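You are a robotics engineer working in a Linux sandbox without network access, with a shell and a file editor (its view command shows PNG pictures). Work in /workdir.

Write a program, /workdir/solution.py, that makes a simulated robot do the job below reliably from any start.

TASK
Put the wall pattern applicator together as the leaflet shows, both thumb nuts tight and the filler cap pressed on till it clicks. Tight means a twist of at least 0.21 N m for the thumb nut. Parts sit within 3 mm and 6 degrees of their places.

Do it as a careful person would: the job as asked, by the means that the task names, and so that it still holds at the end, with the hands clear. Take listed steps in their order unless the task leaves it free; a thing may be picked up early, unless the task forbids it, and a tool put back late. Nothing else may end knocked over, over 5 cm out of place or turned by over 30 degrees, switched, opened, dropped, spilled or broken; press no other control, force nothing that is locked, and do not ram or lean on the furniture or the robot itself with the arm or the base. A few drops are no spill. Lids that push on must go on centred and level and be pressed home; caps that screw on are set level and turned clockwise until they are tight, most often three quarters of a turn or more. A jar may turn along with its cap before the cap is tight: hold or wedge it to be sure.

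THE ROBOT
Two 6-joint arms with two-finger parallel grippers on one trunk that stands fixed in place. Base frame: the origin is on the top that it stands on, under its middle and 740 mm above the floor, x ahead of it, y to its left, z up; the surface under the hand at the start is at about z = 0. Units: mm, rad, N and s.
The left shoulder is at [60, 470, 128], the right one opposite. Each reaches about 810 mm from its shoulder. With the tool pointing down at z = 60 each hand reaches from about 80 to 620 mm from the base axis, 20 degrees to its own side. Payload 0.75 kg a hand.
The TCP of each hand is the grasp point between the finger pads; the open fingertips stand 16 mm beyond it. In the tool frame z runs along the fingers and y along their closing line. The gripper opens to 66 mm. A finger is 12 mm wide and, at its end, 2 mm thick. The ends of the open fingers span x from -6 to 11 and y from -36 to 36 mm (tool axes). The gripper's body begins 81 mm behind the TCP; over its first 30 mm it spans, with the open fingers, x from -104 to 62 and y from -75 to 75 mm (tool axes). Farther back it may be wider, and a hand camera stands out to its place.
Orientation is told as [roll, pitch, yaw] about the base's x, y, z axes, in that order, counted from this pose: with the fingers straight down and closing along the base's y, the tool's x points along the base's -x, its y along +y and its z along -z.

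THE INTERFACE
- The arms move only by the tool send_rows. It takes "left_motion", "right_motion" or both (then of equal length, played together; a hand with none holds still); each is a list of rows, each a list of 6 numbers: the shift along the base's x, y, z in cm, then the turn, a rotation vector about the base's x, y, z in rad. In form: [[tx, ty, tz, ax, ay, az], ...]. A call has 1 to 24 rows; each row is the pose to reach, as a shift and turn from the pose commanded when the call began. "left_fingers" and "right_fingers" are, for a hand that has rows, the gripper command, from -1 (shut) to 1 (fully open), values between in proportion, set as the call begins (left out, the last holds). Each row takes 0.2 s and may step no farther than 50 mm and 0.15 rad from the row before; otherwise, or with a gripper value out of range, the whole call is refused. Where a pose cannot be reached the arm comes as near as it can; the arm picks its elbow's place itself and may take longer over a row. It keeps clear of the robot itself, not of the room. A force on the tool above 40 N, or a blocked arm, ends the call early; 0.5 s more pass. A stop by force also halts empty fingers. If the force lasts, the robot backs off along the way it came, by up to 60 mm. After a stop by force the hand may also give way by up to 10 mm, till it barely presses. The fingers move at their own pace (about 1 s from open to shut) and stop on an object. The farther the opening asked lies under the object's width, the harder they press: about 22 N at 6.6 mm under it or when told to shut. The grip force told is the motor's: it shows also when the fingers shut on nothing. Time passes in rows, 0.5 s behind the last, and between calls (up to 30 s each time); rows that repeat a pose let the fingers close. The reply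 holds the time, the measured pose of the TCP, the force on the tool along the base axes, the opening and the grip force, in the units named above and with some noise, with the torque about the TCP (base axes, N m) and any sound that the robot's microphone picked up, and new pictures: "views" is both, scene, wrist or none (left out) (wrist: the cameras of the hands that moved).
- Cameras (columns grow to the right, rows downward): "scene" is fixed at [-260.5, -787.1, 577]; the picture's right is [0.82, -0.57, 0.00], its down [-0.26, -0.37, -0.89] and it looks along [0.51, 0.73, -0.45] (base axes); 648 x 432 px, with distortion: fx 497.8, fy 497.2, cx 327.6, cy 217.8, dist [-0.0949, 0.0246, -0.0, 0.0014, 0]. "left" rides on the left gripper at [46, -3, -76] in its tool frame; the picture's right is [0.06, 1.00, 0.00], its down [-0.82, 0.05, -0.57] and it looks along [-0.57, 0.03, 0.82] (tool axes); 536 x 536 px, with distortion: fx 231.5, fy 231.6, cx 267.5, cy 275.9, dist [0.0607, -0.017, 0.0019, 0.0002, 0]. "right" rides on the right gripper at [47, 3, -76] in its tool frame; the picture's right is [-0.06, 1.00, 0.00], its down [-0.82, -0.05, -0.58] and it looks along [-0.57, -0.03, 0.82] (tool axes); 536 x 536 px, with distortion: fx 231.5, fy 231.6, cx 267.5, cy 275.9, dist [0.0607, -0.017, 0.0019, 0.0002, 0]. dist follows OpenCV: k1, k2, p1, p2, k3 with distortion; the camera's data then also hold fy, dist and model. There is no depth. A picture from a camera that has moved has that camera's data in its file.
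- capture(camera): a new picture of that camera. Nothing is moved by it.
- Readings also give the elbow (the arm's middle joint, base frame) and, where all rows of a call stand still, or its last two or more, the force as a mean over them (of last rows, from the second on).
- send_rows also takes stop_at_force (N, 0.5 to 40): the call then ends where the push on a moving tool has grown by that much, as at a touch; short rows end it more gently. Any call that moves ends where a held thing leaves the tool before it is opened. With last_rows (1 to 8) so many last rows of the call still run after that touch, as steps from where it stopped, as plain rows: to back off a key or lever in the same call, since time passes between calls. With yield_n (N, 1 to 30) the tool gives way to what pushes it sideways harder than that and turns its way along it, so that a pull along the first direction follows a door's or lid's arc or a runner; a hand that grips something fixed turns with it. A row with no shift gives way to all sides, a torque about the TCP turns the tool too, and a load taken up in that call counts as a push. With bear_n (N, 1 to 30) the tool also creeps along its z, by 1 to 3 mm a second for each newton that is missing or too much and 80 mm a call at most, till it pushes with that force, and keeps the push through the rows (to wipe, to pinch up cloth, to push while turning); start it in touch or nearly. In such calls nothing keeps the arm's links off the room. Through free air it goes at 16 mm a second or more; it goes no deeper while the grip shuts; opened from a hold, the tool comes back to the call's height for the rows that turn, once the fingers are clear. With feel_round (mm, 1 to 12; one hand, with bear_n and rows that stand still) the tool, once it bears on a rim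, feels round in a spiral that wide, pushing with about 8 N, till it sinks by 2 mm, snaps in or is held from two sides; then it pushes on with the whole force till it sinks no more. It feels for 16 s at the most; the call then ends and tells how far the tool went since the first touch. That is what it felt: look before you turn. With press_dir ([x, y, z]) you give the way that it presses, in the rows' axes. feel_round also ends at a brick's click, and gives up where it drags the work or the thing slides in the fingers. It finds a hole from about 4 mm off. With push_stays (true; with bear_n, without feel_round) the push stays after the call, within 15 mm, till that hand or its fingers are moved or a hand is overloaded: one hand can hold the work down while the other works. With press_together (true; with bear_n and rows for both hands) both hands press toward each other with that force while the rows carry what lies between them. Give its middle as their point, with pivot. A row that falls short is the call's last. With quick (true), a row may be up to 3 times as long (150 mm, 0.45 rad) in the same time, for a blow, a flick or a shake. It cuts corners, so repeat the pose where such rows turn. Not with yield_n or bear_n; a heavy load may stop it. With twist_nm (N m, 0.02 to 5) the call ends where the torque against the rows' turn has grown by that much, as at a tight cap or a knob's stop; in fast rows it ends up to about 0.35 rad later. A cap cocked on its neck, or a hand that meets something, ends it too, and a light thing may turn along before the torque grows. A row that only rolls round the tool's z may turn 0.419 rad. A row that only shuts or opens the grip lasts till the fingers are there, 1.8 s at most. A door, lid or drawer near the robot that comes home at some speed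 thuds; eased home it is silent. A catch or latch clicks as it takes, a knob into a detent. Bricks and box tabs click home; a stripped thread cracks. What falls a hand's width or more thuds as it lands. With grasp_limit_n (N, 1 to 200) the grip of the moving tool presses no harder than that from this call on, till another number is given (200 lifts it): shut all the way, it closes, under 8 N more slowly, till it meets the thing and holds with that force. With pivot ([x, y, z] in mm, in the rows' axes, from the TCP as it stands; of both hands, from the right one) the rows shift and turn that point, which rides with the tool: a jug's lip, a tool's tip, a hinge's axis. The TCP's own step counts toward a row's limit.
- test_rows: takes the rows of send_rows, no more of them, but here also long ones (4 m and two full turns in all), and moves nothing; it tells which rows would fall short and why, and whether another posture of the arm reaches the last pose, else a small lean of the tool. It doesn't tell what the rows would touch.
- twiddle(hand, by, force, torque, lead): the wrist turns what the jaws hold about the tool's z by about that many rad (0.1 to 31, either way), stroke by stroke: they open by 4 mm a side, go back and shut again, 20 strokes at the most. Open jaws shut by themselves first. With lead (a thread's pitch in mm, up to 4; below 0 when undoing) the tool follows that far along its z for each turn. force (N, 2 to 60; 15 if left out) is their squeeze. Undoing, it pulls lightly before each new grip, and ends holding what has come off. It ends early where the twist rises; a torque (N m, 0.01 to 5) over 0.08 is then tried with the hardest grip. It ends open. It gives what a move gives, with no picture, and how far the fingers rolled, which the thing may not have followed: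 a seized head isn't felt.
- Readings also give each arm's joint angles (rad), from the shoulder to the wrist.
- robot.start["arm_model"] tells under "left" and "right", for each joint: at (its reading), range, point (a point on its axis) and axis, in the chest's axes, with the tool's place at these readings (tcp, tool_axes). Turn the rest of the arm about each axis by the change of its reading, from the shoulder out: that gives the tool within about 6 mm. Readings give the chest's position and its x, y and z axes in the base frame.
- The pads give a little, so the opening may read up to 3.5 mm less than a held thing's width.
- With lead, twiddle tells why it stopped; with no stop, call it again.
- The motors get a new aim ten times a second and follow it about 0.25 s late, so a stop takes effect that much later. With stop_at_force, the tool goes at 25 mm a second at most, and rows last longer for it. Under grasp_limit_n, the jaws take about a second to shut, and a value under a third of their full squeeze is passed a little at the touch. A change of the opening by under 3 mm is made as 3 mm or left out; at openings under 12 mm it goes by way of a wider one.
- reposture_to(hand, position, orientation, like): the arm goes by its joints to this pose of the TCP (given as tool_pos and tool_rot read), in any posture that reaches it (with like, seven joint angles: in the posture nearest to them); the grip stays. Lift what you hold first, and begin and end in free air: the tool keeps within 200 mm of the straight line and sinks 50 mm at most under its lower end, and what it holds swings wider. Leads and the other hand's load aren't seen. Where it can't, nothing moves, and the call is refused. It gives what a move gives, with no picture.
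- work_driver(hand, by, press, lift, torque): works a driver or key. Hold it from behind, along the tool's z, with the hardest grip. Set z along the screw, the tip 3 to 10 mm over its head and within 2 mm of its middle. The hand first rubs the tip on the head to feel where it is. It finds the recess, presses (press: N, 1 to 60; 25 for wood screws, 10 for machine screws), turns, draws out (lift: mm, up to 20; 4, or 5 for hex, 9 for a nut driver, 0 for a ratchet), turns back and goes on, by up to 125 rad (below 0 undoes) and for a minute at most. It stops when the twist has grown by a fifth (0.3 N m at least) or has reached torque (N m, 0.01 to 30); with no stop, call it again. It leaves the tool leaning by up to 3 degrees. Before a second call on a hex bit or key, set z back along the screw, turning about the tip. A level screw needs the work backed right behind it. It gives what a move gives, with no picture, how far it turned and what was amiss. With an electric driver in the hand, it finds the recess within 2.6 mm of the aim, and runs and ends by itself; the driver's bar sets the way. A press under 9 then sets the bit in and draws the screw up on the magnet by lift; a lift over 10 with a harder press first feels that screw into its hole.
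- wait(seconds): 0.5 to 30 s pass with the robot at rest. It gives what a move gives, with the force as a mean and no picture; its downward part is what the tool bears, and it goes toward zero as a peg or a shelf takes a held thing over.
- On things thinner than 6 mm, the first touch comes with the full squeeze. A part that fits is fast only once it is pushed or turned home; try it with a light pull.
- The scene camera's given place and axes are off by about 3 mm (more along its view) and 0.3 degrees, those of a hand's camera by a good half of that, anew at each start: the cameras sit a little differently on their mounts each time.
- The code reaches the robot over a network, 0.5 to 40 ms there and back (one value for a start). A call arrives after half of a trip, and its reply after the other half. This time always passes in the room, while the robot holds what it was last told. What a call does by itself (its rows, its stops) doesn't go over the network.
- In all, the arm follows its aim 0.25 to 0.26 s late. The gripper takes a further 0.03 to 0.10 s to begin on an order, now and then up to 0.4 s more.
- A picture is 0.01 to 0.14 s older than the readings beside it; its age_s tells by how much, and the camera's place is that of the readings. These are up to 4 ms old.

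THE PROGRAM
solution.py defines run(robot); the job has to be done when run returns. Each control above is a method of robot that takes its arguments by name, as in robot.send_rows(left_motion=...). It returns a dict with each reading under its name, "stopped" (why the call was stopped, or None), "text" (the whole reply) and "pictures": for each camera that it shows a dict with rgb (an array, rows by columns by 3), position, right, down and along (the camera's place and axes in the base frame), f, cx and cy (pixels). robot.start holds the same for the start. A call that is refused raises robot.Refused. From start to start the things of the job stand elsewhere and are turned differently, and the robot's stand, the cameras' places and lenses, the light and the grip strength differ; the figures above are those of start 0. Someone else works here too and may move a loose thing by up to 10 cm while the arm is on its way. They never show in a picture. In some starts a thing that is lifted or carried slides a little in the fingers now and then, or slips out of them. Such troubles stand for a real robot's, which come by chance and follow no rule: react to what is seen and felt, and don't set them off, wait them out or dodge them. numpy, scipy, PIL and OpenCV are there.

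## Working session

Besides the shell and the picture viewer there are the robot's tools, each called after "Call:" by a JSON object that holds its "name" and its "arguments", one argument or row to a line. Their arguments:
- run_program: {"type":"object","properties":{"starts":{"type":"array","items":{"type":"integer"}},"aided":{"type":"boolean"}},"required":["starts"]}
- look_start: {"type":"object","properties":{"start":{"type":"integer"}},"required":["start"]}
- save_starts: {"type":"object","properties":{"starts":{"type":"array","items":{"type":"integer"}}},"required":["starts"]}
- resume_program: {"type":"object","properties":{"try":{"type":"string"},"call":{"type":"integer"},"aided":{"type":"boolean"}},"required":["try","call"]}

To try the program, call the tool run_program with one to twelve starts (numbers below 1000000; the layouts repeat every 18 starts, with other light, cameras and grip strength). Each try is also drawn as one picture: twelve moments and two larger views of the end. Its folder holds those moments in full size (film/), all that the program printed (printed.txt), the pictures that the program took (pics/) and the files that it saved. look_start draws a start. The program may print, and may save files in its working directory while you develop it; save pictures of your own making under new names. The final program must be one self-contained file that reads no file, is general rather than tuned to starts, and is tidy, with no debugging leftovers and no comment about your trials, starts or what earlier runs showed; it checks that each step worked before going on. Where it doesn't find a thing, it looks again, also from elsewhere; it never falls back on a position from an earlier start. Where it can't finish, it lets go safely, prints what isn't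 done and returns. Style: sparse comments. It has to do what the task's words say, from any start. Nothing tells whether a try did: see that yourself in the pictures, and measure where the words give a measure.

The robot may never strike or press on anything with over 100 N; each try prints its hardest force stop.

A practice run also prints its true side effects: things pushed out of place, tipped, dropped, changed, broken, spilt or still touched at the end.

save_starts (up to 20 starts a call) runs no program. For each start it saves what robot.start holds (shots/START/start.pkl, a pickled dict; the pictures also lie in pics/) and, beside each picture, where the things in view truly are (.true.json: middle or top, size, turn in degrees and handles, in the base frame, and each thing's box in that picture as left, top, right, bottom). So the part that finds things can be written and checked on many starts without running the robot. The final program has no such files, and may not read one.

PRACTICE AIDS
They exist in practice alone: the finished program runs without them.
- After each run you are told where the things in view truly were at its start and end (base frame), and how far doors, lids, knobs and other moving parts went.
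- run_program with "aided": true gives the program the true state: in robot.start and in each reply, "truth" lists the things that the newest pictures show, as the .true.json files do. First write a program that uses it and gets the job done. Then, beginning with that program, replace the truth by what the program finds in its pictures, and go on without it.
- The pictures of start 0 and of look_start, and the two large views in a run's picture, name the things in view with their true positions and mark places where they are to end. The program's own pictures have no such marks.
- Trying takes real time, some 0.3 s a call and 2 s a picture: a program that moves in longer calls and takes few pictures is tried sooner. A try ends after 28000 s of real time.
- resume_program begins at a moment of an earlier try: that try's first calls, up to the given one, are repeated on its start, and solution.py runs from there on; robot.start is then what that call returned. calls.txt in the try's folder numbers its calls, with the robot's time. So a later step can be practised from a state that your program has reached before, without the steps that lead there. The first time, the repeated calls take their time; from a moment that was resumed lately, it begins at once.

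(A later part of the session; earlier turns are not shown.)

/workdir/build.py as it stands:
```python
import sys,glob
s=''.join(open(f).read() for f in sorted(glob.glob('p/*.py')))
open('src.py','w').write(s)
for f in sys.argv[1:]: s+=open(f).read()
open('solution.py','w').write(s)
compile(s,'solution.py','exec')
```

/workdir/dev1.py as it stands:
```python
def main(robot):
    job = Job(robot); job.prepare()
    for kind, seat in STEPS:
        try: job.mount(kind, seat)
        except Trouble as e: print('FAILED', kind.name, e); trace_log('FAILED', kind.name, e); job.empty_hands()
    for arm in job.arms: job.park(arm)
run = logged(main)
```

```bash
cd /workdir; cat p/7_job2.py
```

```text
    # ---- handling

    def sight(self, arm, part, tool):
        """Measures the part from two places on the way down to it."""
        sides = ((50, 30), (50, -30), (50, 0)) if part.kind.long else ((0, 60), (0, -60), (50, 0), (-50, 0))
        aside = [shift(z=65) @ tool @ shift(x, y, -back) for back in (15, 60) for x, y in (*sides, (0, 0))]
        above = [shift(z=z) @ tool @ shift(z=-back) for z, back in ((35, 0), (30, 15), (50, 0), (50, 30))]
        self.goal, views = (arm, tool), []

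        def masked(M):
            points = apply(inv(M) @ part.pose, part.shape.cloud)
            return hidden(finger_solids(66), arm.mount[:3, 3], points, 2).mean() > 0.3

        for poses, least in (aside, 15), (above, 6):
            poses = [M for M in poses if arm.reaches(M) and room(M, 66, self.things()) > least]
            for M in sorted(poses, key=masked)[:3]:
                with suppress(Trouble):
                    self.travel(arm, M, opening=66)
                    views.append(arm.look())
                    break
        if not views:
            self.doubt(part)
            raise Trouble("there is no room for the hand")
        alike = [other for other in self.known(part) if other.kind is part.kind and not other.seated]
        blinds = self.blinds(part, *alike)
        found = measure(part, views, blinds)
        fits = [fit(part.shape, found.pose, [view], [0.7] * 3 + [0.01] * 3, (3, 2, 1.5), blinds) for view in views]
        scores = [found.score for found in fits]
        trace_log("pick", part, views[-1], found, log(inv(part.pose) @ found.pose))
        trace_log("last", np.array(scores), fits[-1].pose[:3, 3] - found.pose[:3, 3], found.pose[:3, 3], truth_near(apply(found.pose, part.shape.middle)))
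        pale = part.kind.patch.tint == "pale"
        plain = pale or found.pose[2, 2] > 0.99 and found.pose[2, 3] < 15
        if (min(scores) < 0.4 or np.mean(scores) < 0.5 + 0.05 * pale or found.count < 30
                or not plain and tinted(part.kind, found.pose, views, blinds) < 0.35
                or any(other.seated and Part(part.kind, found.pose).meets(other) for other in self.known(part))):
            self.doubt(part)
            raise Trouble("it is not where it was")
        twins = [turn(a * DEG * Z) for a in range(360)] if part.kind.twins is ROUND else part.kind.twins
        part.pose = min((fits[-1].pose @ twin for twin in twins), key=lambda M: apart(M, part.pose)[1])
        for other in filter(part.meets, alike):  # one thing was taken for two
            other.known, other.last = False, part.last

    def doubt(self, part):
        part.known = False
        self.letdowns.append((part.kind, part.pose))

    def descend(self, arm, tool, above, opening, firmly):
        """Brings the open fingers down to the pose from so far above; returns how far the pads stay short of it."""
        way = way_out(tool)

        def lag():
            return (apply(arm.tool(), PADS) - apply(tool, PADS)) @ way

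        arm.line(shift(*(above + 5) * way) @ tool, 10)
        if arm.width > opening + 3:
            arm.grip(opening)
        miss = arm.align(shift(*above * way) @ tool, PADS, 0.8)
        arm.slide(-(above + miss @ way - 2) * way)
        for _ in range(7):
            if lag() > (-4 if firmly else 1.2) and not arm.meets(way):
                arm.slide(-(2.5 if firmly else min(lag(), 2.5)) * way)
        trace_log("down", lag(), arm.force @ way, arm.width)
        return lag()

    def pick(self, arm, part, hold, offered=False):
        tool, things, table = part.pose @ hold.pose, self.things(part), table_under(part, part.pose)
        self.goal, way = (arm, tool), way_out(tool)
        openings = [44] if offered else [min(66, hold.width + more) for more in (16, 12, 8)]
        opening = max(openings, key=lambda width: min(4, room(tool, width, things, table)) + width / 20)
        above = min(24, (apply(part.pose, part.shape.cloud) @ way).max() - apply(tool, TIPS) @ way) + 3
        arm.grip(opening)
        self.travel(arm, shift(*max(28, above + 14) * way) @ tool)
        slop = 20 * max(0, 1.2 - arm.q[2]) * arm.reaches(shift(*50 * way) @ tool)  # a stretched arm rests less exactly
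        start = 22 if offered else above + slop if slop or opening < hold.width + 16 else 12
        edgewise = hold.width > 40 and part.kind is WIPER  # the thin blade is caught only with the tips on the table
        if self.descend(arm, tool, start, opening, edgewise) > 4 and not edgewise:
            # a finger may have landed on something beside the part
            if offered or self.descend(arm, tool, above + slop, hold.width + 6, False) > 4:
                raise Trouble("the fingers do not get down to it")
        if edgewise or arm.meets(way):
            arm.relax()
        arm.grip(0)
        trace_log("gripped", arm.width, 0.0, log(inv(tool) @ arm.tool()), arm.force)
        if not hold.width - 4 < arm.width < hold.width + 2:
            arm.grip(opening)
            self.doubt(part)
            raise Trouble("the grip missed")
        slip = log(shift(*-PADS) @ inv(arm.tool()) @ tool @ shift(*PADS)) * [1, 0, not edgewise, 0, 1, 0]
        arm.load, arm.hold, arm.origin = part, hold, part.pose
        arm.held = shift(*PADS) @ exp(slip) @ shift(*-PADS) @ inv(hold.pose)

    def see_load(self, arm, view):
        """Measures how the part sits in the fingers, where it may have slid; returns how well it is recognised."""
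        part, across, up = arm.load, view.tool[:3, 1], way_out(view.tool)
        pads = shift(*apply(view.tool, (2, 0, 11)))
        pads[:3, :3] = np.c_[np.cross(across, up), across, up]
        options = dict(blinds=moved(FRAME.solids, self.frame), axes=pads)
        guess = view.tool @ arm.held
        found = fit(part.shape, guess, [view], [0.4, 0.2, 0.4, 0.006, 0.015, 0.006], (3, 2, 1.5), **options)
        stages = [(1, [-2.5, 0, 2.5], 0.07, 0.02) if part.kind is NUT else (0.8, [-2.5, 0, 2.5], 0.07, 0.105)]
        if part.kind.long:
            stages = [(0.9, [0], 0.04, 0.095), (0.65, range(-55, 56, 5), 0.08, 0.2)]
        for enough, aside, swing, margin in stages:
            if found.score < enough:
                slides = [pads @ shift(x, 0, z) @ turn(k * swing * Y) @ inv(pads) @ guess
                          for x in aside for z in (2, 0, -2.5, -5) for k in (-1, 0, 1)]
                doubt = [0.3 * len(aside), 0.2, 1.5, 0.006, 0.04, 0.006]
                other = best_fit(part.shape, slides, [view], doubt, **options)
                trace_log("slide?", part, view, other, log(inv(pads) @ other.pose @ inv(guess) @ pads))
                if other.score > found.score + margin and other.count > 0.8 * found.count:
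                    found = other
        trace_log("load", part, view, found, log(inv(pads) @ found.pose @ inv(guess) @ pads))
        arm.held, part.pose = inv(view.tool) @ found.pose, found.pose
        return found.score

    def see_frame(self, view):
        found = fit(FRAME, self.frame, [view], [1.5, 1.5, 1.5, 0.004, 0.004, 0.004], blinds=self.blinds(FRAME),
                    axes=placed(np.eye(4), view.tool[:3, 3]))
        trace_log("frame", None, view, found, log(inv(view.tool) @ found.pose @ inv(self.frame) @ view.tool))
        return found.pose

    def release(self, arm, gap):
        arm.load = None
        for _ in range(2):
            with suppress(Trouble):
                arm.grip(max(arm.width, arm.hold.width + gap))
                return arm.withdraw(30)

    def let_down(self, arm, ground):
        """Lowers the load until something bears it, at that level or below, and lets go."""
        part = arm.load
        for _ in range(160):
            before = part.pose[2, 3]
            arm.slide(-2.5 * Z)
            bottom = apply(part.pose, part.shape.cloud)[:, 2].min()
            if bottom < -7 or before - part.pose[2, 3] < 1.2 and (bottom < ground or arm.force[2] > 14):
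                trace_log("put", bottom, arm.force)
                arm.relax()
                return self.release(arm, 12)
        raise Trouble("nothing bears it")

    def put_down(self, arm, pose):
        part = arm.load
        self.goal = arm, pose @ inv(arm.held)
        self.travel(arm, shift(z=20) @ pose @ inv(arm.held))
        self.see_load(arm, arm.look())
        arm.line(shift(z=8) @ pose @ inv(arm.held), 10)
        self.let_down(arm, apply(pose, part.shape.cloud)[:, 2].min() + 4)
        part.pose = placed(pose, (*part.pose[:2, 3], pose[2, 3]))

    def hand_over(self, giver, pose, taker, hold):
        part = giver.load
        self.goal = giver, pose @ inv(giver.held)
        self.travel(giver, pose @ inv(giver.held))
        self.see_load(giver, giver.look())
        tool = part.pose @ hold.pose
        self.goal = taker, tool
        self.travel(taker, tool @ shift(30, 0, -90), opening=66)
        views = [taker.look()]
        taker.line(tool @ shift(z=-35))
        views.append(taker.look())
        guesses = [part.pose @ shift(x, y, z) for x, y, z in itertools.product((-4, 0, 4), (-4, 0, 4), (-2, 2))]
        found = best_fit(part.shape, guesses, views, [4, 4, 2, 0.03, 0.1, 0.03], axes=part.pose @ shift(z=30),
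                         blinds=moved(finger_solids(giver.width), giver.tool()))
        trace_log("offered", part, views[-1], found, log(inv(part.pose) @ found.pose))
        trace_log("true", part.middle, truth_near(part.middle))
        if found.score > 0.5:
            part.pose = found.pose
        self.pick(taker, part, hold, offered=True)
        giver.load = taker.origin = None
        giver.grip(66)
        giver.withdraw(60, -giver.tool()[:3, 2])
        taker.withdraw(30)

    def fetch(self, part, seat):
        """Takes the part in a grip that suits its seat; returns the arm and the seat as turned for that grip."""
        puts = self.moves(part.kind.grips, [self.frame @ seat @ twin for twin in part.kind.twins])
        sighted, relays, daring = [], 0, self.daring
        for _ in range(16):
            if not part.known:
                self.seek(part)
            for self.daring in range(daring, 5, 2):
                move, put = self.plan(part, puts, relays)
                if move:
                    break
            if move is None and sighted:
                self.doubt(part)
                raise Trouble("there is no way to hold it")
            arm, tool = (move.arm, part.pose @ move.hold.pose) if move else self.overlook(part)
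            trace_log("plan", part.kind.name, move is put, arm.side, tool[2, :3], *([move.cost, move.end[:3, 3], move.end[2, :3]] if move else []))
            gaps = [apart(M, tool) if other is arm else (np.inf, 0) for other, M in sighted]
            if not gaps or gaps[-1][0] > 25 or gaps[-1][1] > 0.6:
                before = part.pose
                self.sight(arm, part, tool)
                sighted.append((arm, tool))
                # what is measured depends a little on the posture, so a move that comes up again is kept
                again = len(gaps) > 2 or any(distance < 50 and angle < 0.2 for distance, angle in gaps[:-1])
                if not (move and again and apart(before, part.pose)[1] < 0.25):
                    continue
            self.pick(arm, part, move.hold)
            arm.withdraw(25)
            if put is None:
                self.put_down(arm, move.end)
                sighted, relays = [], relays + 1
                continue
            if put is not move:
                self.hand_over(arm, move.end, put.arm, put.hold)
            return put.arm, inv(self.frame) @ put.end
        raise Trouble("there is no way to bring it")

    # ---- putting parts in

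    def line_up(self, arm, seat):
        """Brings the load above its seat and returns that seat as seen from there."""
        height = arm.load.kind.entry
        self.goal = arm, self.frame @ seat @ inv(arm.held)
        self.travel(arm, shift(z=height + 14) @ self.frame @ seat @ inv(arm.held))
        view = arm.look()
        if self.see_load(arm, view) < 0.5 - 0.1 * self.daring or apart(inv(arm.held), arm.hold.pose)[0] > 15:
            raise Trouble("it does not sit right in the fingers")
        frame = self.see_frame(view)
        if arm.load.kind is WIPER:
            self.witness(arm, frame)
        arm.line(shift(z=height + 7) @ frame @ seat @ inv(arm.held), 10)
        return frame @ seat

    def witness(self, arm, frame):
        """Has the other hand measure the load against the frame from the side, where its ends show."""
        other, part = self.arms[arm is self.arms[0]], arm.load
        s, hand = SIDE[other.side], [(OTHER_HAND, arm.tool())]
        for distance, tilt, lean, spin in SIDE_VIEWS:
            q = viewpoint(other, part.middle - 50 * s * Y, distance, tilt, -s * lean, -s * spin)
            if q is None or room(other.tool(q), 66, self.things() + hand) < 30:
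                continue
            self.travel(other, other.tool(q), opening=66)
            view, blinds = other.look(), moved(finger_solids(arm.width), arm.tool())
            seen = fit(FRAME, search(FRAME, [frame], [view], 10, 1)[0], [view], [4, 4, 3, 0.006, 0.006, 0.006],
                       blinds=blinds + self.blinds(FRAME))
            guess = seen.pose @ inv(frame) @ part.pose
            guesses = [guess @ shift(0, y, z) for y in range(-18, 19, 3) for z in (-2, 2)]
            found = best_fit(part.shape, guesses, [view], [0.3, 3, 2, 0.03, 0.005, 0.003],
                             blinds=blinds + self.blinds(part), axes=guess @ shift(z=39))
            trace_log("side", None, view, seen, log(inv(frame) @ seen.pose))
            trace_log("witness", part, view, found, log(inv(guess) @ found.pose))
            if min(seen.score, found.score) > 0.45:
                arm.held = arm.held @ inv(guess) @ found.pose
                break
        self.park(other)

    def insert(self, arm, seat):
        """Gets the load started in its seat and returns where that seat is."""
        part, entry = arm.load, arm.load.kind.entry

        def entered():
            trace_log("entered", log(inv(goal) @ part.pose) * [1, 1, 1, 57, 57, 57], arm.force)
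            off = (inv(goal) @ part.pose)[:3, 3]
            return arm.clicked or off[2] < entry - (2 if part.kind is NUT else 2.8) and norm(off[:2]) < 7

        arm.clicked = False
        step = 3.5 if part.kind in ROLLERS else 1.3
        for k, offset in enumerate([(0, 0), (0, 0), (0, step), (0, -step), (1.3, 0), (-1.3, 0)]):
            if k % 4 == 0 or part.kind is NUT:
                goal = self.line_up(arm, seat)
            miss = arm.align(goal @ shift(*offset, entry + 2.5) @ inv(arm.held), arm.held[:3, 3],
                             angle=min(0.02, 0.5 / part.shape.radius))
            trace_log("aligned", miss, log(inv(goal) @ part.pose)[3:] / DEG)
            arm.slide(-(7.5 + miss[2]) * Z)
            if entered():
                return goal
            arm.lower(3)
            if entered():
                return goal
            if part.kind in (WIPER, BAR) or part.kind in (BLOCK, CAP) and k in (1, 5):
                arm.send([arm.command] * 2, bear_n=6, feel_round=4, press_dir=[0, 0, -1])
                trace_log("felt", log(inv(goal) @ part.pose) * [1, 1, 1, 57, 57, 57], arm.force, say(arm))
                if entered():
                    return goal
            arm.line(shift(z=entry + 7) @ goal @ inv(arm.held), 10)
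        raise Trouble("it does not go in")

    def rub(self, arm, goal, sway):
        """Moves the load to and fro along its length, so that an end that rests on the frame drops in."""
        start = shift(z=-2) @ goal @ inv(arm.held)
        path = [arm.solve(shift(*k * sway / 3 * goal[:3, 1]) @ start, 0.07)
                for k in (0, 1, 2, 3, 3, 1, -1, -2, -3, -3, -1, 0, 0)]
        arm.follow([arm.q if q is None else q for q in path])
        trace_log("rubbed", log(inv(goal) @ arm.load.pose) * [1, 1, 1, 57, 57, 57], arm.force)

    def sink(self, arm, goal):
        part = arm.load

        def height():
            return part.pose[2, 3] - goal[2, 3] - part.kind.loose

        arm.lower(height())
        trace_log("sunk", log(inv(goal) @ part.pose) * [1, 1, 1, 57, 57, 57], arm.force)
        if part.kind in (*ROLLERS, WIPER):
            self.rub(arm, goal, 5 if part.kind is WIPER else 3)
        for _ in range(2):
            if height() > 1.5:
                arm.lower(3)
                trace_log("more", log(inv(goal) @ part.pose) * [1, 1, 1, 57, 57, 57], arm.force)
        if height() > 2.5 and part.kind in ROLLERS:
            self.rub(arm, goal, 7)
        arm.relax()

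    def screw_down(self, arm, seat, goal):
        """Runs the nut down its stud stroke by stroke until it meets the bar, then tightens it."""
        nut, turned, stops = arm.load, 0, 0
        arm.lower(5)
        arm.load, nut.pose = None, goal
        while turned < 56 and stops < 3:
            start, met = arm.q[5], False
            try:
                arm.roll(2.7 - SIDE[arm.side] * start, 0.4 if turned < 27 else 0.23, twist_nm=0.12)
            except Trouble:
                met = True
            turned, stops = turned + max(1, abs(arm.q[5] - start)), stops + met
            nut.fast = turned > 6
            trace_log("stroke", turned, apply(inv(goal) @ arm.tool(), TIPS), arm.width, met, arm.stopped)
            if met or turned < 6:
                arm.relax()
            for torque in (0.3, 0.3, 0.28, 0.25) if met else ():
                self.regrip(arm, nut, seat, goal, -1.0, 0)
                tight = arm.tighten(torque)
                trace_log("tight", torque, say(arm), apply(inv(goal) @ arm.tool(), TIPS), truth_near(nut.middle))
                if tight:
                    return
            self.regrip(arm, nut, seat, goal, -2.7, 2)
        nut.fast = stops > 0
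        raise Trouble("the nut does not get tight" if nut.fast else "the nut does not take the thread")

    def regrip(self, arm, nut, seat, goal, wrist, within):
        """Lets go of the nut, winds the wrist back to that angle and grips it again, upright and centred."""
        width, centre = arm.hold.width, goal[:3, 3] + 24 * Z
        for _ in range(3):
            with suppress(Trouble):
                if arm.width < width + 8:
                    arm.grip(width + 12)
                astray = norm(arm.tool()[:3, 3] - centre) > 5
                if astray:
                    arm.withdraw(25)
                arm.roll(wrist - SIDE[arm.side] * arm.q[5], 0.4, opening=width + 12)
                upright = placed(turn(np.cross(arm.tool()[:3, 2], -Z)) @ arm.tool(), centre)
                for z in (20, 4) if astray else ():
                    arm.line(shift(z=z) @ upright, 10)
                if astray or norm((apply(arm.tool(), TIPS) - centre)[:2]) > within:
                    arm.align(upright, PADS, 0.7)
                arm.grip(0)
                if arm.width > width - 4:
                    return
            self.release(arm, 12)
            self.locate(arm, nut, seat)
        raise Trouble("the fingers do not get hold of the nut")

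    def press_home(self, arm, cap, seat):
        """Presses on the middle of the cap with the shut fingertips until it clicks."""
        for _ in range(4):
            if arm.clicked:
                break
            self.locate(arm, cap, seat)
            top = apply(cap.pose, (0, 0, 16))
            tool = min((placed(outward(heading(arm, top), tilt * DEG), top) @ shift(*-FINGER[1])
                        for tilt in (15, 25, 35, 45)), key=lambda M: strain(arm, M) or np.inf)
            self.travel(arm, shift(z=20) @ tool, opening=0)
            with suppress(Trouble):
                arm.align(shift(z=5) @ tool, FINGER[1])
                arm.slide(-7 * Z)
                while not arm.clicked and arm.force[2] < 37 and apply(arm.tool(), FINGER[1])[2] > top[2] - 9:
                    arm.play([arm.aim() + arm.spring(FINGER[1], -4 * Z)] * 3)
                    trace_log("press", apply(arm.tool(), FINGER[1]) - top, arm.force, say(arm))
            with suppress(Trouble):
                arm.relax()
                arm.withdraw(35)
                arm.grip(66)
        cap.fast = arm.clicked
        if not cap.fast:
            raise Trouble("the cap does not click")

    def locate(self, arm, part, seat, within=12.0):
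        """Looks, if need be from several sides, at a part in its seat; tells whether it is down within so many mm."""
        start, views, cloud = arm.tool(), [], part.shape.cloud
        blinds, play = self.blinds(part), 2 if part.kind is WIPER else 0.6
        berths = [shift(z=z) for z in (0, 3, 6, 9)] + misfits(part.kind)
        tip = 0.07 * Y * (part.kind is WIPER) + 0.05 * X * (part.kind in ROLLERS)
        for aside in 0, 45, -45:
            if aside:
                with suppress(Trouble):
                    self.travel(arm, shift(z=30) @ start @ shift(30 * part.kind.long, aside), opening=66)
            views.append(arm.look())
            if not aside:
                goal = self.see_frame(views[0]) @ seat
            if not aside and part.kind is WIPER:  # seen on edge, it hardly shows whether it is level
                continue
            guesses = [goal @ M @ shift(z=8) @ turn(k * tip) @ shift(z=-8) for M in berths
                       for k in ((0, -1, 1) if tip.any() else (0,))]
            found = best_fit(part.shape, guesses, views, [0.6, play, 4, 0.03, 0.03, 0.02], blinds=blinds)
            rise = (apply(found.pose, cloud) - apply(goal, cloud))[:, 2]
            down = rise.max() < within and np.ptp(rise) < 8
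            trace_log("seen", part, views[-1], found, log(inv(goal) @ found.pose))
            if found.score > 0.5 and down and rise.max() > -4:
                break
        trace_log("truth", truth_near(apply(goal, part.shape.middle)))
        part.pose = found.pose
        if found.score < 0.45:
            part.known = part.fast = False
            raise Trouble("it is not at its place")
        return down

    def seat(self, part, seat):
        arm, seat = self.fetch(part, seat)
        goal = self.insert(arm, seat)
        if part.kind is NUT:
            self.screw_down(arm, seat, goal)
        else:
            with suppress(Trouble):
                self.sink(arm, goal)
        self.release(arm, 6)
        if part.kind is CAP:
            self.press_home(arm, part, seat)
        if not self.locate(arm, part, seat, 6 if part.kind.long else 3.5):
            raise Trouble("it is not all the way down")
        part.pose, part.seated = self.frame @ seat, True

    def mount(self, kind, seat):
        """Puts a part of that kind into the seat, trying again after a mishap."""
        point, self.snags = apply(self.frame @ seat, (0, 0, 0)), []
        for attempt in range(12):
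            loose = [part for part in self.parts if part.kind is kind and not part.seated]
            part = min(loose, key=lambda part: (part.known, norm(part.middle - point) if part.known else 0))
            self.daring = min(4, max(0, attempt - 1))
            try:
                return self.seat(part, seat)
            except Trouble as trouble:
                trace_log("TROUBLE", kind.name, trouble)
                if attempt == 11 or part.fast:
                    raise
                print(f"Trying the {kind.name} again: {trouble}")
                self.snags.append(self.goal)
                self.empty_hands()

    def empty_hands(self):
        """Backs the hands out and sets down what they hold."""
        for arm in sorted(self.arms, key=lambda arm: arm.load is not None):
            with suppress(Trouble):
                if not arm.parked:
                    arm.relax()
                    if not arm.load:
                        arm.grip(min(66, arm.width + 8))
                    if self.gap(arm, arm.tool(), self.things(arm.load)) < 15:
                        arm.withdraw(35)
            if arm.load:
                self.set_aside(arm)

    def set_aside(self, arm):
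        """Sets the load down on free table, else where it came from, else right below."""
        part = arm.load
        rest = max(part.kind.rests, key=lambda M: -(M @ inv(arm.held))[2, 2] + 0.3 * M[2, 2])
        free, back = [M @ rest for M in self.places(part, rest)], [] if arm.origin is None else [arm.origin]
        for poses in (back, free) if part.kind in ROLLERS else (free, back):
            for move in self.some(part, (move for move in self.moves([arm.hold], poses) if move.arm is arm), 2):
                with suppress(Trouble):
                    if arm.load:
                        self.put_down(arm, move.end)
        if arm.load:
            part.known = False
            with suppress(Trouble):
                self.let_down(arm, 4)
        if arm.load:
            raise Trouble("there is nowhere to set it down")
```

```bash
cd /workdir; cat dev3.py; python3 build.py dev0.py dev1.py dev3.py
```

```text
# test harness: lets go of some parts on the way, so that the recovery gets practised
LIMIT[0] = 3300
DOOM = {}
_pick, _send = Job.pick, Arm.send
def pick(job, arm, part, hold, **k):
    DOOM['rows'] = None
    _pick(job, arm, part, hold, **k)
    rng = DOOM.setdefault('rng', np.random.default_rng(int(abs(job.frame[0, 3]) * 1000)))
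    if DOOM.get('n', 0) < 4 and not k and rng.random() < (0.07 if part.kind is BLOCK else 0.25): DOOM['rows'] = int(rng.integers(6, 28))
def send(arm, poses, opening=None, **options):
    k = DOOM.get('rows')
    if arm.load and k is not None:
        if k < len(poses):
            DOOM['rows'] = None; DOOM['n'] = DOOM.get('n', 0) + 1
            if k: _send(arm, poses[:k], opening, **options)
            part, arm.load = arm.load, None
            trace_log('DROP', part.kind.name, part.middle)
            _send(arm, poses[k:k + 3], min(66, arm.width + 12))
            part.pose, part.known = arm.tool() @ arm.held, False
            raise Trouble('dropped for the test')
        DOOM['rows'] -= len(poses)
    _send(arm, poses, opening, **options)
Job.pick, Arm.send = pick, send
```

Call:
{"name": "run_program", "arguments": {
  "starts": [3017,4000,4001,4002,4003,4004,4005,4006,4007,4008],
  "aided": true
}}

```text
start 3017: the program ran to its end; ended at 3301 s after 1353 calls; force stops 0; side effects: none; picture: runs/043_start3017/film.png
truly, at the start (base frame, mm): bearing block middle [66.0, -117.0, 13.0], turned 105.0 degrees; bearing block middle [567.0, -101.0, 13.0], turned -112.0 degrees; bearing block middle [101.0, -294.0, 13.0], turned -92.0 degrees; bearing block middle [477.0, -84.0, 13.0], turned -16.0 degrees; bearing block middle [71.0, -238.0, 13.0], turned -75.0 degrees; bearing block middle [293.0, -146.0, 13.0], turned 11.0 degrees; pattern roller middle [300.0, 425.0, 40.0], turned -90.0 degrees; sponge roller middle [390.0, 425.0, 40.0], turned -90.0 degrees; scoop roller middle [210.0, 425.0, 40.0], turned -90.0 degrees; keeper bar middle [290.0, -230.0, 11.0], turned -53.0 degrees; keeper bar middle [266.0, -342.0, 5.0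], turned -100.0 degrees; paint wiper middle [411.0, -160.0, 28.0], turned -90.0 degrees; thumb nut middle [194.0, -74.0, 8.0], turned -141.0 degrees; thumb nut middle [332.0, -31.0, 8.0], turned -133.0 degrees; filler cap middle [263.0, -87.0, 8.0], turned -73.0 degrees; applicator frame middle [337.0, 130.0, 48.0], turned -90.0 degrees
truly, at the end (base frame, mm): bearing block middle [264.0, 237.0, 57.0], turned -90.0 degrees; bearing block middle [567.0, -101.0, 13.0], turned -112.0 degrees; bearing block middle [101.0, -294.0, 13.0], turned -92.0 degrees; bearing block middle [317.0, 238.0, 57.0], turned 90.0 degrees; bearing block middle [316.0, 24.0, 57.0], turned -91.0 degrees; pattern roller middle [300.0, 425.0, 40.0], turned -90.0 degrees; sponge roller middle [390.0, 425.0, 40.0], turned -90.0 degrees; scoop roller middle [210.0, 425.0, 40.0], turned -90.0 degrees; keeper bar middle [290.0, -230.0, 11.0], turned -53.0 degrees; keeper bar middle [266.0, -342.0, 5.0], turned -100.0 degrees; paint wiper middle [411.0, -160.0, 28.0], turned -90.0 degrees; thumb nut middle [194.0, -74.0, 8.0], turned -141.0 degrees; thumb nut middle [332.0, -31.0, 8.0], turned -133.0 degrees; filler cap middle [263.0, -87.0, 8.0], turned -73.0 degrees; concealed hinge middle [233.0, -443.0, 26.0], turned -90.0 degrees; hinge damper middle [350.0, -490.0, 11.0], turned -90.0 degrees
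Trying the bearing block again: dropped for the test
Trying the bearing block again: it is not where it was
Trying the bearing block again: it is not where it was
Trying the bearing block again: it is not where it was
Trying the bearing block again: it is not where it was
Trying the bearing block again: it is not where it was
Trying the bearing block again: it is not all the way down
Trying the bearing block again: the grip missed
Trying the bearing block again: the grip missed
Trying the bearing block again: it is not all the way down
Trying the bearing block again: the grip missed
Trying the bearing block again: the grip missed
Trying the bearing block again: it is not where it was
Trying the bearing block again: it is not where it was
Trying the bearing block again: it is not where it was
Trying the bearing block again: it is not where it was
Trying the bearing block again: the grip missed
FAILED bearing block it is not where it was
Trying the bearing block again: it is not where it was
Trying the bearing block again: the grip missed
Trying the bearing block again: the fingers do not get down to it
Trying the bearing block again: it is not where it was
Trying the bearing block again: the grip missed

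start 4000: the program ran to its end; ended at 1655 s after 825 calls; force stops 0; side effects: none; picture: runs/043_start4000/film.png
truly, at the start (base frame, mm): bearing block middle [289.0, -99.0, 13.0], turned 119.0 degrees; bearing block middle [361.0, -121.0, 13.0], turned -175.0 degrees; bearing block middle [162.0, 13.0, 13.0], turned -80.0 degrees; bearing block middle [216.0, -251.0, 13.0], turned 21.0 degrees; bearing block middle [117.0, 16.0, 13.0], turned 84.0 degrees; bearing block middle [88.0, -214.0, 13.0], turned -49.0 degrees; pattern roller middle [351.0, 375.0, 40.0], turned -90.0 degrees; sponge roller middle [441.0, 375.0, 40.0], turned -90.0 degrees; scoop roller middle [261.0, 375.0, 40.0], turned -90.0 degrees; keeper bar middle [364.0, -269.0, 13.0], turned -70.0 degrees; keeper bar middle [268.0, -387.0, 5.0], turned -75.0 degrees; paint wiper middle [461.0, -210.0, 28.0], turned -90.0 degrees; thumb nut middle [189.0, -125.0, 8.0], turned 104.0 degrees; thumb nut middle [524.0, -278.0, 8.0], turned 178.0 degrees; filler cap middle [624.0, -49.0, 8.0], turned -54.0 degrees; applicator frame middle [387.0, 80.0, 48.0], turned -90.0 degrees
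truly, at the end (base frame, mm): bearing block middle [263.0, 186.0, 57.0], turned -90.0 degrees; bearing block middle [367.0, -28.0, 57.0], turned 90.0 degrees; bearing block middle [367.0, 186.0, 57.0], turned -90.0 degrees; bearing block middle [315.0, 186.0, 57.0], turned 90.0 degrees; pattern roller middle [263.0, 79.0, 61.0], turned -90.0 degrees; sponge roller middle [315.0, 79.0, 61.0], turned -90.0 degrees; scoop roller middle [367.0, 79.0, 61.0], turned -90.0 degrees; keeper bar middle [316.0, 186.0, 75.0], turned -90.0 degrees; keeper bar middle [315.0, -28.0, 75.0], turned 91.0 degrees; paint wiper middle [401.0, 79.0, 63.0], turned -90.0 degrees; thumb nut middle [289.0, 186.0, 88.0], turned 117.0 degrees; filler cap middle [435.0, 29.0, 64.0], turned 28.0 degrees; concealed hinge middle [282.0, -587.0, 26.0], turned -90.0 degrees; concealed hinge middle [282.0, -493.0, 26.0], turned -90.0 degrees; hinge damper middle [400.0, -540.0, 11.0], turned -90.0 degrees; hinge damper middle [400.0, -600.0, 11.0], turned -90.0 degrees
Trying the keeper bar again: dropped for the test
Trying the keeper bar again: it is not where it was
Trying the keeper bar again: there is no way to hold it
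Trying the keeper bar again: dropped for the test
Trying the keeper bar again: dropped for the test

start 4001: the program ran to its end; ended at 1744 s after 881 calls; force stops 0; side effects: none; picture: runs/043_start4001/film.png
truly, at the start (base frame, mm): bearing block middle [291.0, -213.0, 13.0], turned 69.0 degrees; bearing block middle [504.0, -349.0, 13.0], turned 93.0 degrees; bearing block middle [409.0, -108.0, 13.0], turned -55.0 degrees; bearing block middle [99.0, 36.0, 13.0], turned -20.0 degrees; bearing block middle [520.0, -79.0, 13.0], turned 94.0 degrees; bearing block middle [416.0, -231.0, 13.0], turned -9.0 degrees; pattern roller middle [351.0, 375.0, 40.0], turned -90.0 degrees; sponge roller middle [441.0, 375.0, 40.0], turned -90.0 degrees; scoop roller middle [261.0, 375.0, 40.0], turned -90.0 degrees; keeper bar middle [102.0, -193.0, 5.0], turned 160.0 degrees; keeper bar middle [347.0, -337.0, 9.0], turned 9.0 degrees; paint wiper middle [461.0, -210.0, 28.0], turned -90.0 degrees; thumb nut middle [349.0, -95.0, 8.0], turned -47.0 degrees; thumb nut middle [193.0, -308.0, 8.0], turned -124.0 degrees; filler cap middle [270.0, -107.0, 8.0], turned 139.0 degrees; applicator frame middle [387.0, 80.0, 48.0], turned -90.0 degrees
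truly, at the end (base frame, mm): bearing block middle [367.0, -26.0, 57.0], turned 90.0 degrees; bearing block middle [314.0, -27.0, 57.0], turned -90.0 degrees; pattern roller middle [262.0, 81.0, 61.0], turned -90.0 degrees; sponge roller middle [314.0, 81.0, 61.0], turned -90.0 degrees; scoop roller middle [367.0, 81.0, 61.0], turned -90.0 degrees; keeper bar middle [314.0, 187.0, 75.0], turned -90.0 degrees; keeper bar middle [315.0, -26.0, 75.0], turned 90.0 degrees; paint wiper middle [399.0, 80.0, 63.0], turned -90.0 degrees; thumb nut middle [288.0, 188.0, 88.0], turned -42.0 degrees; thumb nut middle [288.0, -26.0, 88.0], turned 151.0 degrees; filler cap middle [434.0, 31.0, 64.0], turned 179.0 degrees; concealed hinge middle [282.0, -587.0, 26.0], turned -90.0 degrees; concealed hinge middle [282.0, -493.0, 26.0], turned -90.0 degrees; hinge damper middle [400.0, -540.0, 11.0], turned -90.0 degrees; hinge damper middle [400.0, -600.0, 11.0], turned -90.0 degrees; arm cover middle [465.0, -540.0, 7.0], turned -90.0 degrees
Trying the scoop roller again: dropped for the test
Trying the scoop roller again: dropped for the test
Trying the wiper again: dropped for the test
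Trying the keeper bar again: dropped for the test
Trying the keeper bar again: the fingers do not get down to it

start 4002: the program ran to its end; ended at 3051 s after 1422 calls; force stops 0; side effects: none; picture: runs/043_start4002/film.png
truly, at the start (base frame, mm): bearing block middle [184.0, -252.0, 13.0], turned 96.0 degrees; bearing block middle [231.0, -229.0, 13.0], turned 175.0 degrees; bearing block middle [143.0, -278.0, 13.0], turned 14.0 degrees; bearing block middle [323.0, -238.0, 13.0], turned -48.0 degrees; bearing block middle [223.0, -271.0, 13.0], turned 42.0 degrees; bearing block middle [475.0, -139.0, 13.0], turned 113.0 degrees; pattern roller middle [300.0, 325.0, 40.0], turned -90.0 degrees; sponge roller middle [390.0, 325.0, 40.0], turned -90.0 degrees; scoop roller middle [210.0, 325.0, 40.0], turned -90.0 degrees; keeper bar middle [94.0, 124.0, 5.0], turned 133.0 degrees; keeper bar middle [72.0, -205.0, 5.0], turned 72.0 degrees; paint wiper middle [578.0, -166.0, 5.0], turned 103.0 degrees; thumb nut middle [332.0, -172.0, 8.0], turned -57.0 degrees; thumb nut middle [365.0, -440.0, 8.0], turned 163.0 degrees; filler cap middle [111.0, -9.0, 8.0], turned 16.0 degrees; applicator frame middle [337.0, 30.0, 48.0], turned -90.0 degrees
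truly, at the end (base frame, mm): 
Trying the bearing block again: dropped for the test
Trying the bearing block again: dropped for the test
Trying the pattern roller again: dropped for the test
Trying the wiper again: dropped for the test
Trying the wiper again: the grip missed
Trying the wiper again: the grip missed
Trying the wiper again: the grip missed
Trying the wiper again: it is not where it was
Trying the wiper again: it is not where it was
Trying the wiper again: it is not where it was
Trying the wiper again: it is not where it was
Trying the wiper again: it is not where it was
Trying the wiper again: it is not where it was
Trying the wiper again: it is not where it was
FAILED wiper it is not where it was

start 4003: the program ran to its end; ended at 1748 s after 854 calls; force stops 0; side effects: none; picture: runs/043_start4003/film.png
truly, at the start (base frame, mm): bearing block middle [253.0, -86.0, 13.0], turned 177.0 degrees; bearing block middle [115.0, 42.0, 13.0], turned -134.0 degrees; bearing block middle [132.0, 176.0, 13.0], turned 97.0 degrees; bearing block middle [459.0, -34.0, 13.0], turned -96.0 degrees; bearing block middle [115.0, -5.0, 13.0], turned -57.0 degrees; pattern roller middle [300.0, 425.0, 40.0], turned -90.0 degrees; sponge roller middle [390.0, 425.0, 40.0], turned -90.0 degrees; scoop roller middle [210.0, 425.0, 40.0], turned -90.0 degrees; keeper bar middle [80.0, -85.0, 5.0], turned -103.0 degrees; keeper bar middle [105.0, -215.0, 5.0], turned 173.0 degrees; paint wiper middle [360.0, -207.0, 5.0], turned -88.0 degrees; thumb nut middle [608.0, -14.0, 8.0], turned 52.0 degrees; thumb nut middle [262.0, -234.0, 8.0], turned 12.0 degrees; filler cap middle [236.0, -145.0, 8.0], turned -99.0 degrees; applicator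 frame middle [337.0, 130.0, 48.0], turned -90.0 degrees; applicator leaflet middle [580.0, 401.0, 133.0], turned -91.0 degrees
truly, at the end (base frame, mm): bearing block middle [317.0, 24.0, 57.0], turned 91.0 degrees; bearing block middle [213.0, 238.0, 57.0], turned -90.0 degrees; bearing block middle [213.0, 23.0, 57.0], turned -90.0 degrees; bearing block middle [265.0, 23.0, 57.0], turned 90.0 degrees; pattern roller middle [213.0, 131.0, 61.0], turned -90.0 degrees; sponge roller middle [265.0, 131.0, 61.0], turned -90.0 degrees; scoop roller middle [316.0, 131.0, 61.0], turned -90.0 degrees; keeper bar middle [265.0, 238.0, 75.0], turned -90.0 degrees; keeper bar middle [266.0, 23.0, 75.0], turned 90.0 degrees; paint wiper middle [352.0, 130.0, 63.0], turned 90.0 degrees; thumb nut middle [239.0, 238.0, 88.0], turned 163.0 degrees; thumb nut middle [239.0, 24.0, 88.0], turned -56.0 degrees; filler cap middle [385.0, 81.0, 64.0], turned -18.0 degrees; concealed hinge middle [233.0, -537.0, 26.0], turned -90.0 degrees; concealed hinge middle [233.0, -443.0, 26.0], turned -90.0 degrees; hinge damper middle [350.0, -550.0, 11.0], turned -90.0 degrees
Trying the bearing block again: it is not where it was
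Trying the wiper again: dropped for the test
Trying the wiper again: it is not all the way down
Trying the keeper bar again: dropped for the test

start 4004: the program ran to its end; ended at 1657 s after 822 calls; force stops 0; side effects: none; picture: runs/043_start4004/film.png
truly, at the start (base frame, mm): bearing block middle [397.0, -332.0, 13.0], turned 156.0 degrees; bearing block middle [357.0, -106.0, 13.0], turned -115.0 degrees; bearing block middle [290.0, -168.0, 13.0], turned 59.0 degrees; bearing block middle [65.0, -243.0, 13.0], turned 143.0 degrees; bearing block middle [294.0, -350.0, 13.0], turned 91.0 degrees; bearing block middle [337.0, -384.0, 13.0], turned -109.0 degrees; pattern roller middle [350.0, 375.0, 40.0], turned -90.0 degrees; sponge roller middle [440.0, 375.0, 40.0], turned -90.0 degrees; scoop roller middle [260.0, 375.0, 40.0], turned -90.0 degrees; keeper bar middle [121.0, -90.0, 5.0], turned -79.0 degrees; keeper bar middle [325.0, -254.0, 11.0], turned 72.0 degrees; paint wiper middle [561.0, -281.0, 5.0], turned -111.0 degrees; thumb nut middle [384.0, -173.0, 8.0], turned 37.0 degrees; thumb nut middle [142.0, -160.0, 8.0], turned -98.0 degrees; filler cap middle [202.0, -212.0, 8.0], turned -52.0 degrees; applicator frame middle [387.0, 80.0, 48.0], turned -90.0 degrees
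truly, at the end (base frame, mm): bearing block middle [262.0, -27.0, 57.0], turned -90.0 degrees; pattern roller middle [263.0, 80.0, 61.0], turned -90.0 degrees; sponge roller middle [314.0, 80.0, 61.0], turned -90.0 degrees; scoop roller middle [366.0, 79.0, 61.0], turned 90.0 degrees; keeper bar middle [314.0, 187.0, 75.0], turned 91.0 degrees; keeper bar middle [315.0, -27.0, 75.0], turned 91.0 degrees; paint wiper middle [400.0, 79.0, 63.0], turned 90.0 degrees; thumb nut middle [289.0, 187.0, 88.0], turned 80.0 degrees; thumb nut middle [289.0, -27.0, 88.0], turned 114.0 degrees; concealed hinge middle [283.0, -587.0, 26.0], turned -90.0 degrees; concealed hinge middle [283.0, -493.0, 26.0], turned -90.0 degrees; hinge damper middle [400.0, -540.0, 11.0], turned -90.0 degrees; hinge damper middle [400.0, -600.0, 11.0], turned -90.0 degrees; arm cover middle [465.0, -540.0, 7.0], turned -90.0 degrees; arm cover middle [465.0, -600.0, 7.0], turned -90.0 degrees; spice cupboard door middle [400.0, -860.0, 18.0], turned -90.0 degrees
Trying the bearing block again: dropped for the test
Trying the thumb nut again: dropped for the test

start 4005: the program ran to its end; ended at 1749 s after 849 calls; force stops 0; side effects: none; picture: runs/043_start4005/film.png
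truly, at the start (base frame, mm): bearing block middle [83.0, -38.0, 13.0], turned -145.0 degrees; bearing block middle [329.0, -415.0, 13.0], turned 113.0 degrees; bearing block middle [4.0, -313.0, 13.0], turned -132.0 degrees; bearing block middle [202.0, -244.0, 13.0], turned 3.0 degrees; bearing block middle [130.0, -44.0, 13.0], turned 37.0 degrees; bearing block middle [104.0, -86.0, 13.0], turned -11.0 degrees; pattern roller middle [301.0, 225.0, 40.0], turned -90.0 degrees; sponge roller middle [390.0, 225.0, 40.0], turned -90.0 degrees; scoop roller middle [210.0, 225.0, 40.0], turned -90.0 degrees; keeper bar middle [60.0, -261.0, 5.0], turned 77.0 degrees; keeper bar middle [350.0, -511.0, 5.0], turned -6.0 degrees; paint wiper middle [478.0, -314.0, 5.0], turned 98.0 degrees; thumb nut middle [331.0, -259.0, 8.0], turned -84.0 degrees; thumb nut middle [252.0, -409.0, 8.0], turned -74.0 degrees; filler cap middle [279.0, -288.0, 8.0], turned 69.0 degrees; concealed hinge middle [233.0, -643.0, 26.0], turned -90.0 degrees
truly, at the end (base frame, mm): bearing block middle [264.0, -177.0, 57.0], turned 90.0 degrees; bearing block middle [212.0, -177.0, 57.0], turned -90.0 degrees; bearing block middle [316.0, -177.0, 57.0], turned -90.0 degrees; pattern roller middle [212.0, -71.0, 61.0], turned -90.0 degrees; sponge roller middle [264.0, -71.0, 61.0], turned -90.0 degrees; scoop roller middle [317.0, -69.0, 61.0], turned -90.0 degrees; keeper bar middle [266.0, 36.0, 75.0], turned 90.0 degrees; keeper bar middle [264.0, -177.0, 75.0], turned 88.0 degrees; paint wiper middle [350.0, -70.0, 63.0], turned 90.0 degrees; thumb nut middle [239.0, 37.0, 88.0], turned -106.0 degrees; thumb nut middle [238.0, -177.0, 88.0], turned -23.0 degrees; filler cap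 middle [385.0, -120.0, 64.0], turned 88.0 degrees; concealed hinge middle [233.0, -643.0, 26.0], turned -90.0 degrees; hinge damper middle [350.0, -690.0, 11.0], turned -90.0 degrees; concealed hinge middle [233.0, -737.0, 26.0], turned -90.0 degrees; hinge damper middle [350.0, -750.0, 11.0], turned -90.0 degrees
Trying the bearing block again: dropped for the test
Trying the bearing block again: it is not where it was
Trying the wiper again: it is not at its place
Trying the thumb nut again: dropped for the test

start 4006: the program ran to its end; ended at 2670 s after 1225 calls; force stops 0; side effects: none; picture: runs/043_start4006/film.png
truly, at the start (base frame, mm): bearing block middle [105.0, -278.0, 13.0], turned 50.0 degrees; bearing block middle [163.0, 30.0, 13.0], turned -74.0 degrees; bearing block middle [351.0, -174.0, 13.0], turned 80.0 degrees; bearing block middle [329.0, -122.0, 13.0], turned -37.0 degrees; bearing block middle [245.0, -267.0, 13.0], turned -179.0 degrees; bearing block middle [272.0, -188.0, 13.0], turned -38.0 degrees; pattern roller middle [350.0, 375.0, 40.0], turned -90.0 degrees; sponge roller middle [440.0, 375.0, 40.0], turned -90.0 degrees; scoop roller middle [260.0, 375.0, 40.0], turned -90.0 degrees; keeper bar middle [389.0, -383.0, 5.0], turned 164.0 degrees; keeper bar middle [159.0, -128.0, 5.0], turned -40.0 degrees; paint wiper middle [461.0, -210.0, 28.0], turned -90.0 degrees; thumb nut middle [275.0, -99.0, 8.0], turned -136.0 degrees; thumb nut middle [628.0, -205.0, 8.0], turned 89.0 degrees; filler cap middle [170.0, -259.0, 8.0], turned 0.0 degrees; applicator frame middle [387.0, 80.0, 48.0], turned -90.0 degrees
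truly, at the end (base frame, mm): bearing block middle [105.0, -278.0, 13.0], turned 50.0 degrees; bearing block middle [263.0, 187.0, 57.0], turned -90.0 degrees; bearing block middle [262.0, -27.0, 57.0], turned 90.0 degrees; bearing block middle [314.0, -26.0, 57.0], turned -90.0 degrees; pattern roller middle [263.0, 81.0, 61.0], turned -90.0 degrees; sponge roller middle [314.0, 81.0, 61.0], turned -90.0 degrees; scoop roller middle [366.0, 79.0, 61.0], turned -90.0 degrees; keeper bar middle [314.0, -27.0, 75.0], turned 90.0 degrees; keeper bar middle [314.0, 187.0, 75.0], turned -90.0 degrees; paint wiper middle [400.0, 80.0, 63.0], turned -90.0 degrees; thumb nut middle [289.0, 187.0, 88.0], turned -124.0 degrees; thumb nut middle [288.0, -27.0, 88.0], turned 100.0 degrees; concealed hinge middle [283.0, -587.0, 26.0], turned -90.0 degrees; concealed hinge middle [283.0, -493.0, 26.0], turned -90.0 degrees; hinge damper middle [400.0, -540.0, 11.0], turned -90.0 degrees; hinge damper middle [400.0, -600.0, 11.0], turned -90.0 degrees
Trying the bearing block again: dropped for the test
Trying the bearing block again: it is not where it was
Trying the bearing block again: the grip missed
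Trying the bearing block again: it is not where it was
Trying the bearing block again: it is not where it was
Trying the bearing block again: dropped for the test
Trying the bearing block again: dropped for the test
Trying the bearing block again: it is not where it was
Trying the bearing block again: it is not where it was
Trying the bearing block again: it is not where it was
Trying the bearing block again: the grip missed
FAILED bearing block dropped for the test
Trying the keeper bar again: it is not where it was

start 4007: the program ran to its end; ended at 2827 s after 1312 calls; force stops 1, the hardest at 40 N; side effects: none; picture: runs/043_start4007/film.png
truly, at the start (base frame, mm): bearing block middle [66.0, -117.0, 13.0], turned 105.0 degrees; bearing block middle [567.0, -101.0, 13.0], turned -112.0 degrees; bearing block middle [101.0, -294.0, 13.0], turned -92.0 degrees; bearing block middle [477.0, -84.0, 13.0], turned -16.0 degrees; bearing block middle [71.0, -238.0, 13.0], turned -75.0 degrees; bearing block middle [293.0, -146.0, 13.0], turned 11.0 degrees; pattern roller middle [300.0, 425.0, 40.0], turned -90.0 degrees; sponge roller middle [390.0, 425.0, 40.0], turned -90.0 degrees; scoop roller middle [210.0, 425.0, 40.0], turned -90.0 degrees; keeper bar middle [290.0, -230.0, 11.0], turned -53.0 degrees; keeper bar middle [266.0, -342.0, 5.0], turned -100.0 degrees; paint wiper middle [411.0, -160.0, 28.0], turned -90.0 degrees; thumb nut middle [194.0, -74.0, 8.0], turned -141.0 degrees; thumb nut middle [332.0, -31.0, 8.0], turned -133.0 degrees; filler cap middle [263.0, -87.0, 8.0], turned -73.0 degrees; applicator frame middle [337.0, 130.0, 48.0], turned -90.0 degrees
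truly, at the end (base frame, mm): bearing block middle [213.0, 237.0, 57.0], turned -90.0 degrees; bearing block middle [316.0, 24.0, 57.0], turned 90.0 degrees; bearing block middle [212.0, 24.0, 57.0], turned -90.0 degrees; bearing block middle [264.0, 24.0, 57.0], turned -90.0 degrees; pattern roller middle [213.0, 132.0, 61.0], turned -90.0 degrees; sponge roller middle [264.0, 131.0, 61.0], turned -90.0 degrees; scoop roller middle [317.0, 131.0, 61.0], turned -90.0 degrees; keeper bar middle [264.0, 238.0, 75.0], turned -90.0 degrees; keeper bar middle [264.0, 23.0, 75.0], turned -90.0 degrees; paint wiper middle [439.0, -19.0, 16.0], turned -180.0 degrees; thumb nut middle [238.0, 24.0, 88.0], turned 130.0 degrees; thumb nut middle [238.0, 238.0, 88.0], turned -75.0 degrees; filler cap middle [384.0, 81.0, 64.0], turned -54.0 degrees; concealed hinge middle [233.0, -537.0, 26.0], turned -90.0 degrees; concealed hinge middle [233.0, -443.0, 26.0], turned -90.0 degrees; hinge damper middle [350.0, -550.0, 11.0], turned -90.0 degrees
Trying the sponge roller again: dropped for the test
Trying the pattern roller again: dropped for the test
Trying the wiper again: dropped for the test
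Trying the wiper again: the grip missed
Trying the wiper again: it is not where it was
Trying the wiper again: it is not where it was
Trying the wiper again: it is nowhere to be seen
Trying the wiper again: it is not where it was
Trying the wiper again: it is not where it was
Trying the wiper again: it is not where it was
Trying the wiper again: it is not where it was
Trying the wiper again: it is nowhere to be seen
Trying the wiper again: it is not where it was
FAILED wiper it is nowhere to be seen
Trying the keeper bar again: dropped for the test
Trying the thumb nut again: the grip missed

start 4008: the program ran to its end; ended at 1425 s after 743 calls; force stops 0; side effects: none; picture: runs/043_start4008/film.png
truly, at the start (base frame, mm): bearing block middle [252.0, -97.0, 13.0], turned 17.0 degrees; bearing block middle [298.0, -134.0, 13.0], turned 97.0 degrees; bearing block middle [138.0, 77.0, 13.0], turned 14.0 degrees; bearing block middle [605.0, -171.0, 13.0], turned 177.0 degrees; bearing block middle [84.0, 6.0, 13.0], turned -38.0 degrees; bearing block middle [123.0, -78.0, 13.0], turned -67.0 degrees; pattern roller middle [350.0, 375.0, 40.0], turned -90.0 degrees; sponge roller middle [440.0, 375.0, 40.0], turned -90.0 degrees; scoop roller middle [260.0, 375.0, 40.0], turned -90.0 degrees; keeper bar middle [230.0, -232.0, 5.0], turned 99.0 degrees; keeper bar middle [215.0, -335.0, 10.0], turned -98.0 degrees; paint wiper middle [461.0, -210.0, 28.0], turned -90.0 degrees; thumb nut middle [219.0, -154.0, 8.0], turned -42.0 degrees; thumb nut middle [329.0, -361.0, 8.0], turned -123.0 degrees; filler cap middle [359.0, -127.0, 8.0], turned -159.0 degrees; applicator frame middle [387.0, 80.0, 48.0], turned -90.0 degrees
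truly, at the end (base frame, mm): bearing block middle [366.0, -27.0, 57.0], turned 90.0 degrees; bearing block middle [262.0, -27.0, 57.0], turned -90.0 degrees; bearing block middle [263.0, 187.0, 57.0], turned 90.0 degrees; bearing block middle [314.0, -27.0, 57.0], turned -90.0 degrees; pattern roller middle [262.0, 81.0, 61.0], turned -90.0 degrees; sponge roller middle [314.0, 80.0, 61.0], turned -90.0 degrees; scoop roller middle [366.0, 79.0, 61.0], turned -90.0 degrees; keeper bar middle [315.0, 187.0, 75.0], turned -90.0 degrees; keeper bar middle [315.0, -28.0, 75.0], turned -90.0 degrees; paint wiper middle [400.0, 81.0, 63.0], turned -90.0 degrees; thumb nut middle [289.0, 187.0, 88.0], turned 19.0 degrees; thumb nut middle [288.0, -27.0, 88.0], turned -152.0 degrees; filler cap middle [435.0, 30.0, 64.0], turned 141.0 degrees; concealed hinge middle [283.0, -587.0, 26.0], turned -90.0 degrees; concealed hinge middle [283.0, -493.0, 26.0], turned -90.0 degrees; hinge damper middle [400.0, -540.0, 11.0], turned -90.0 degrees
Trying the bearing block again: dropped for the test
Trying the keeper bar again: dropped for the test
```

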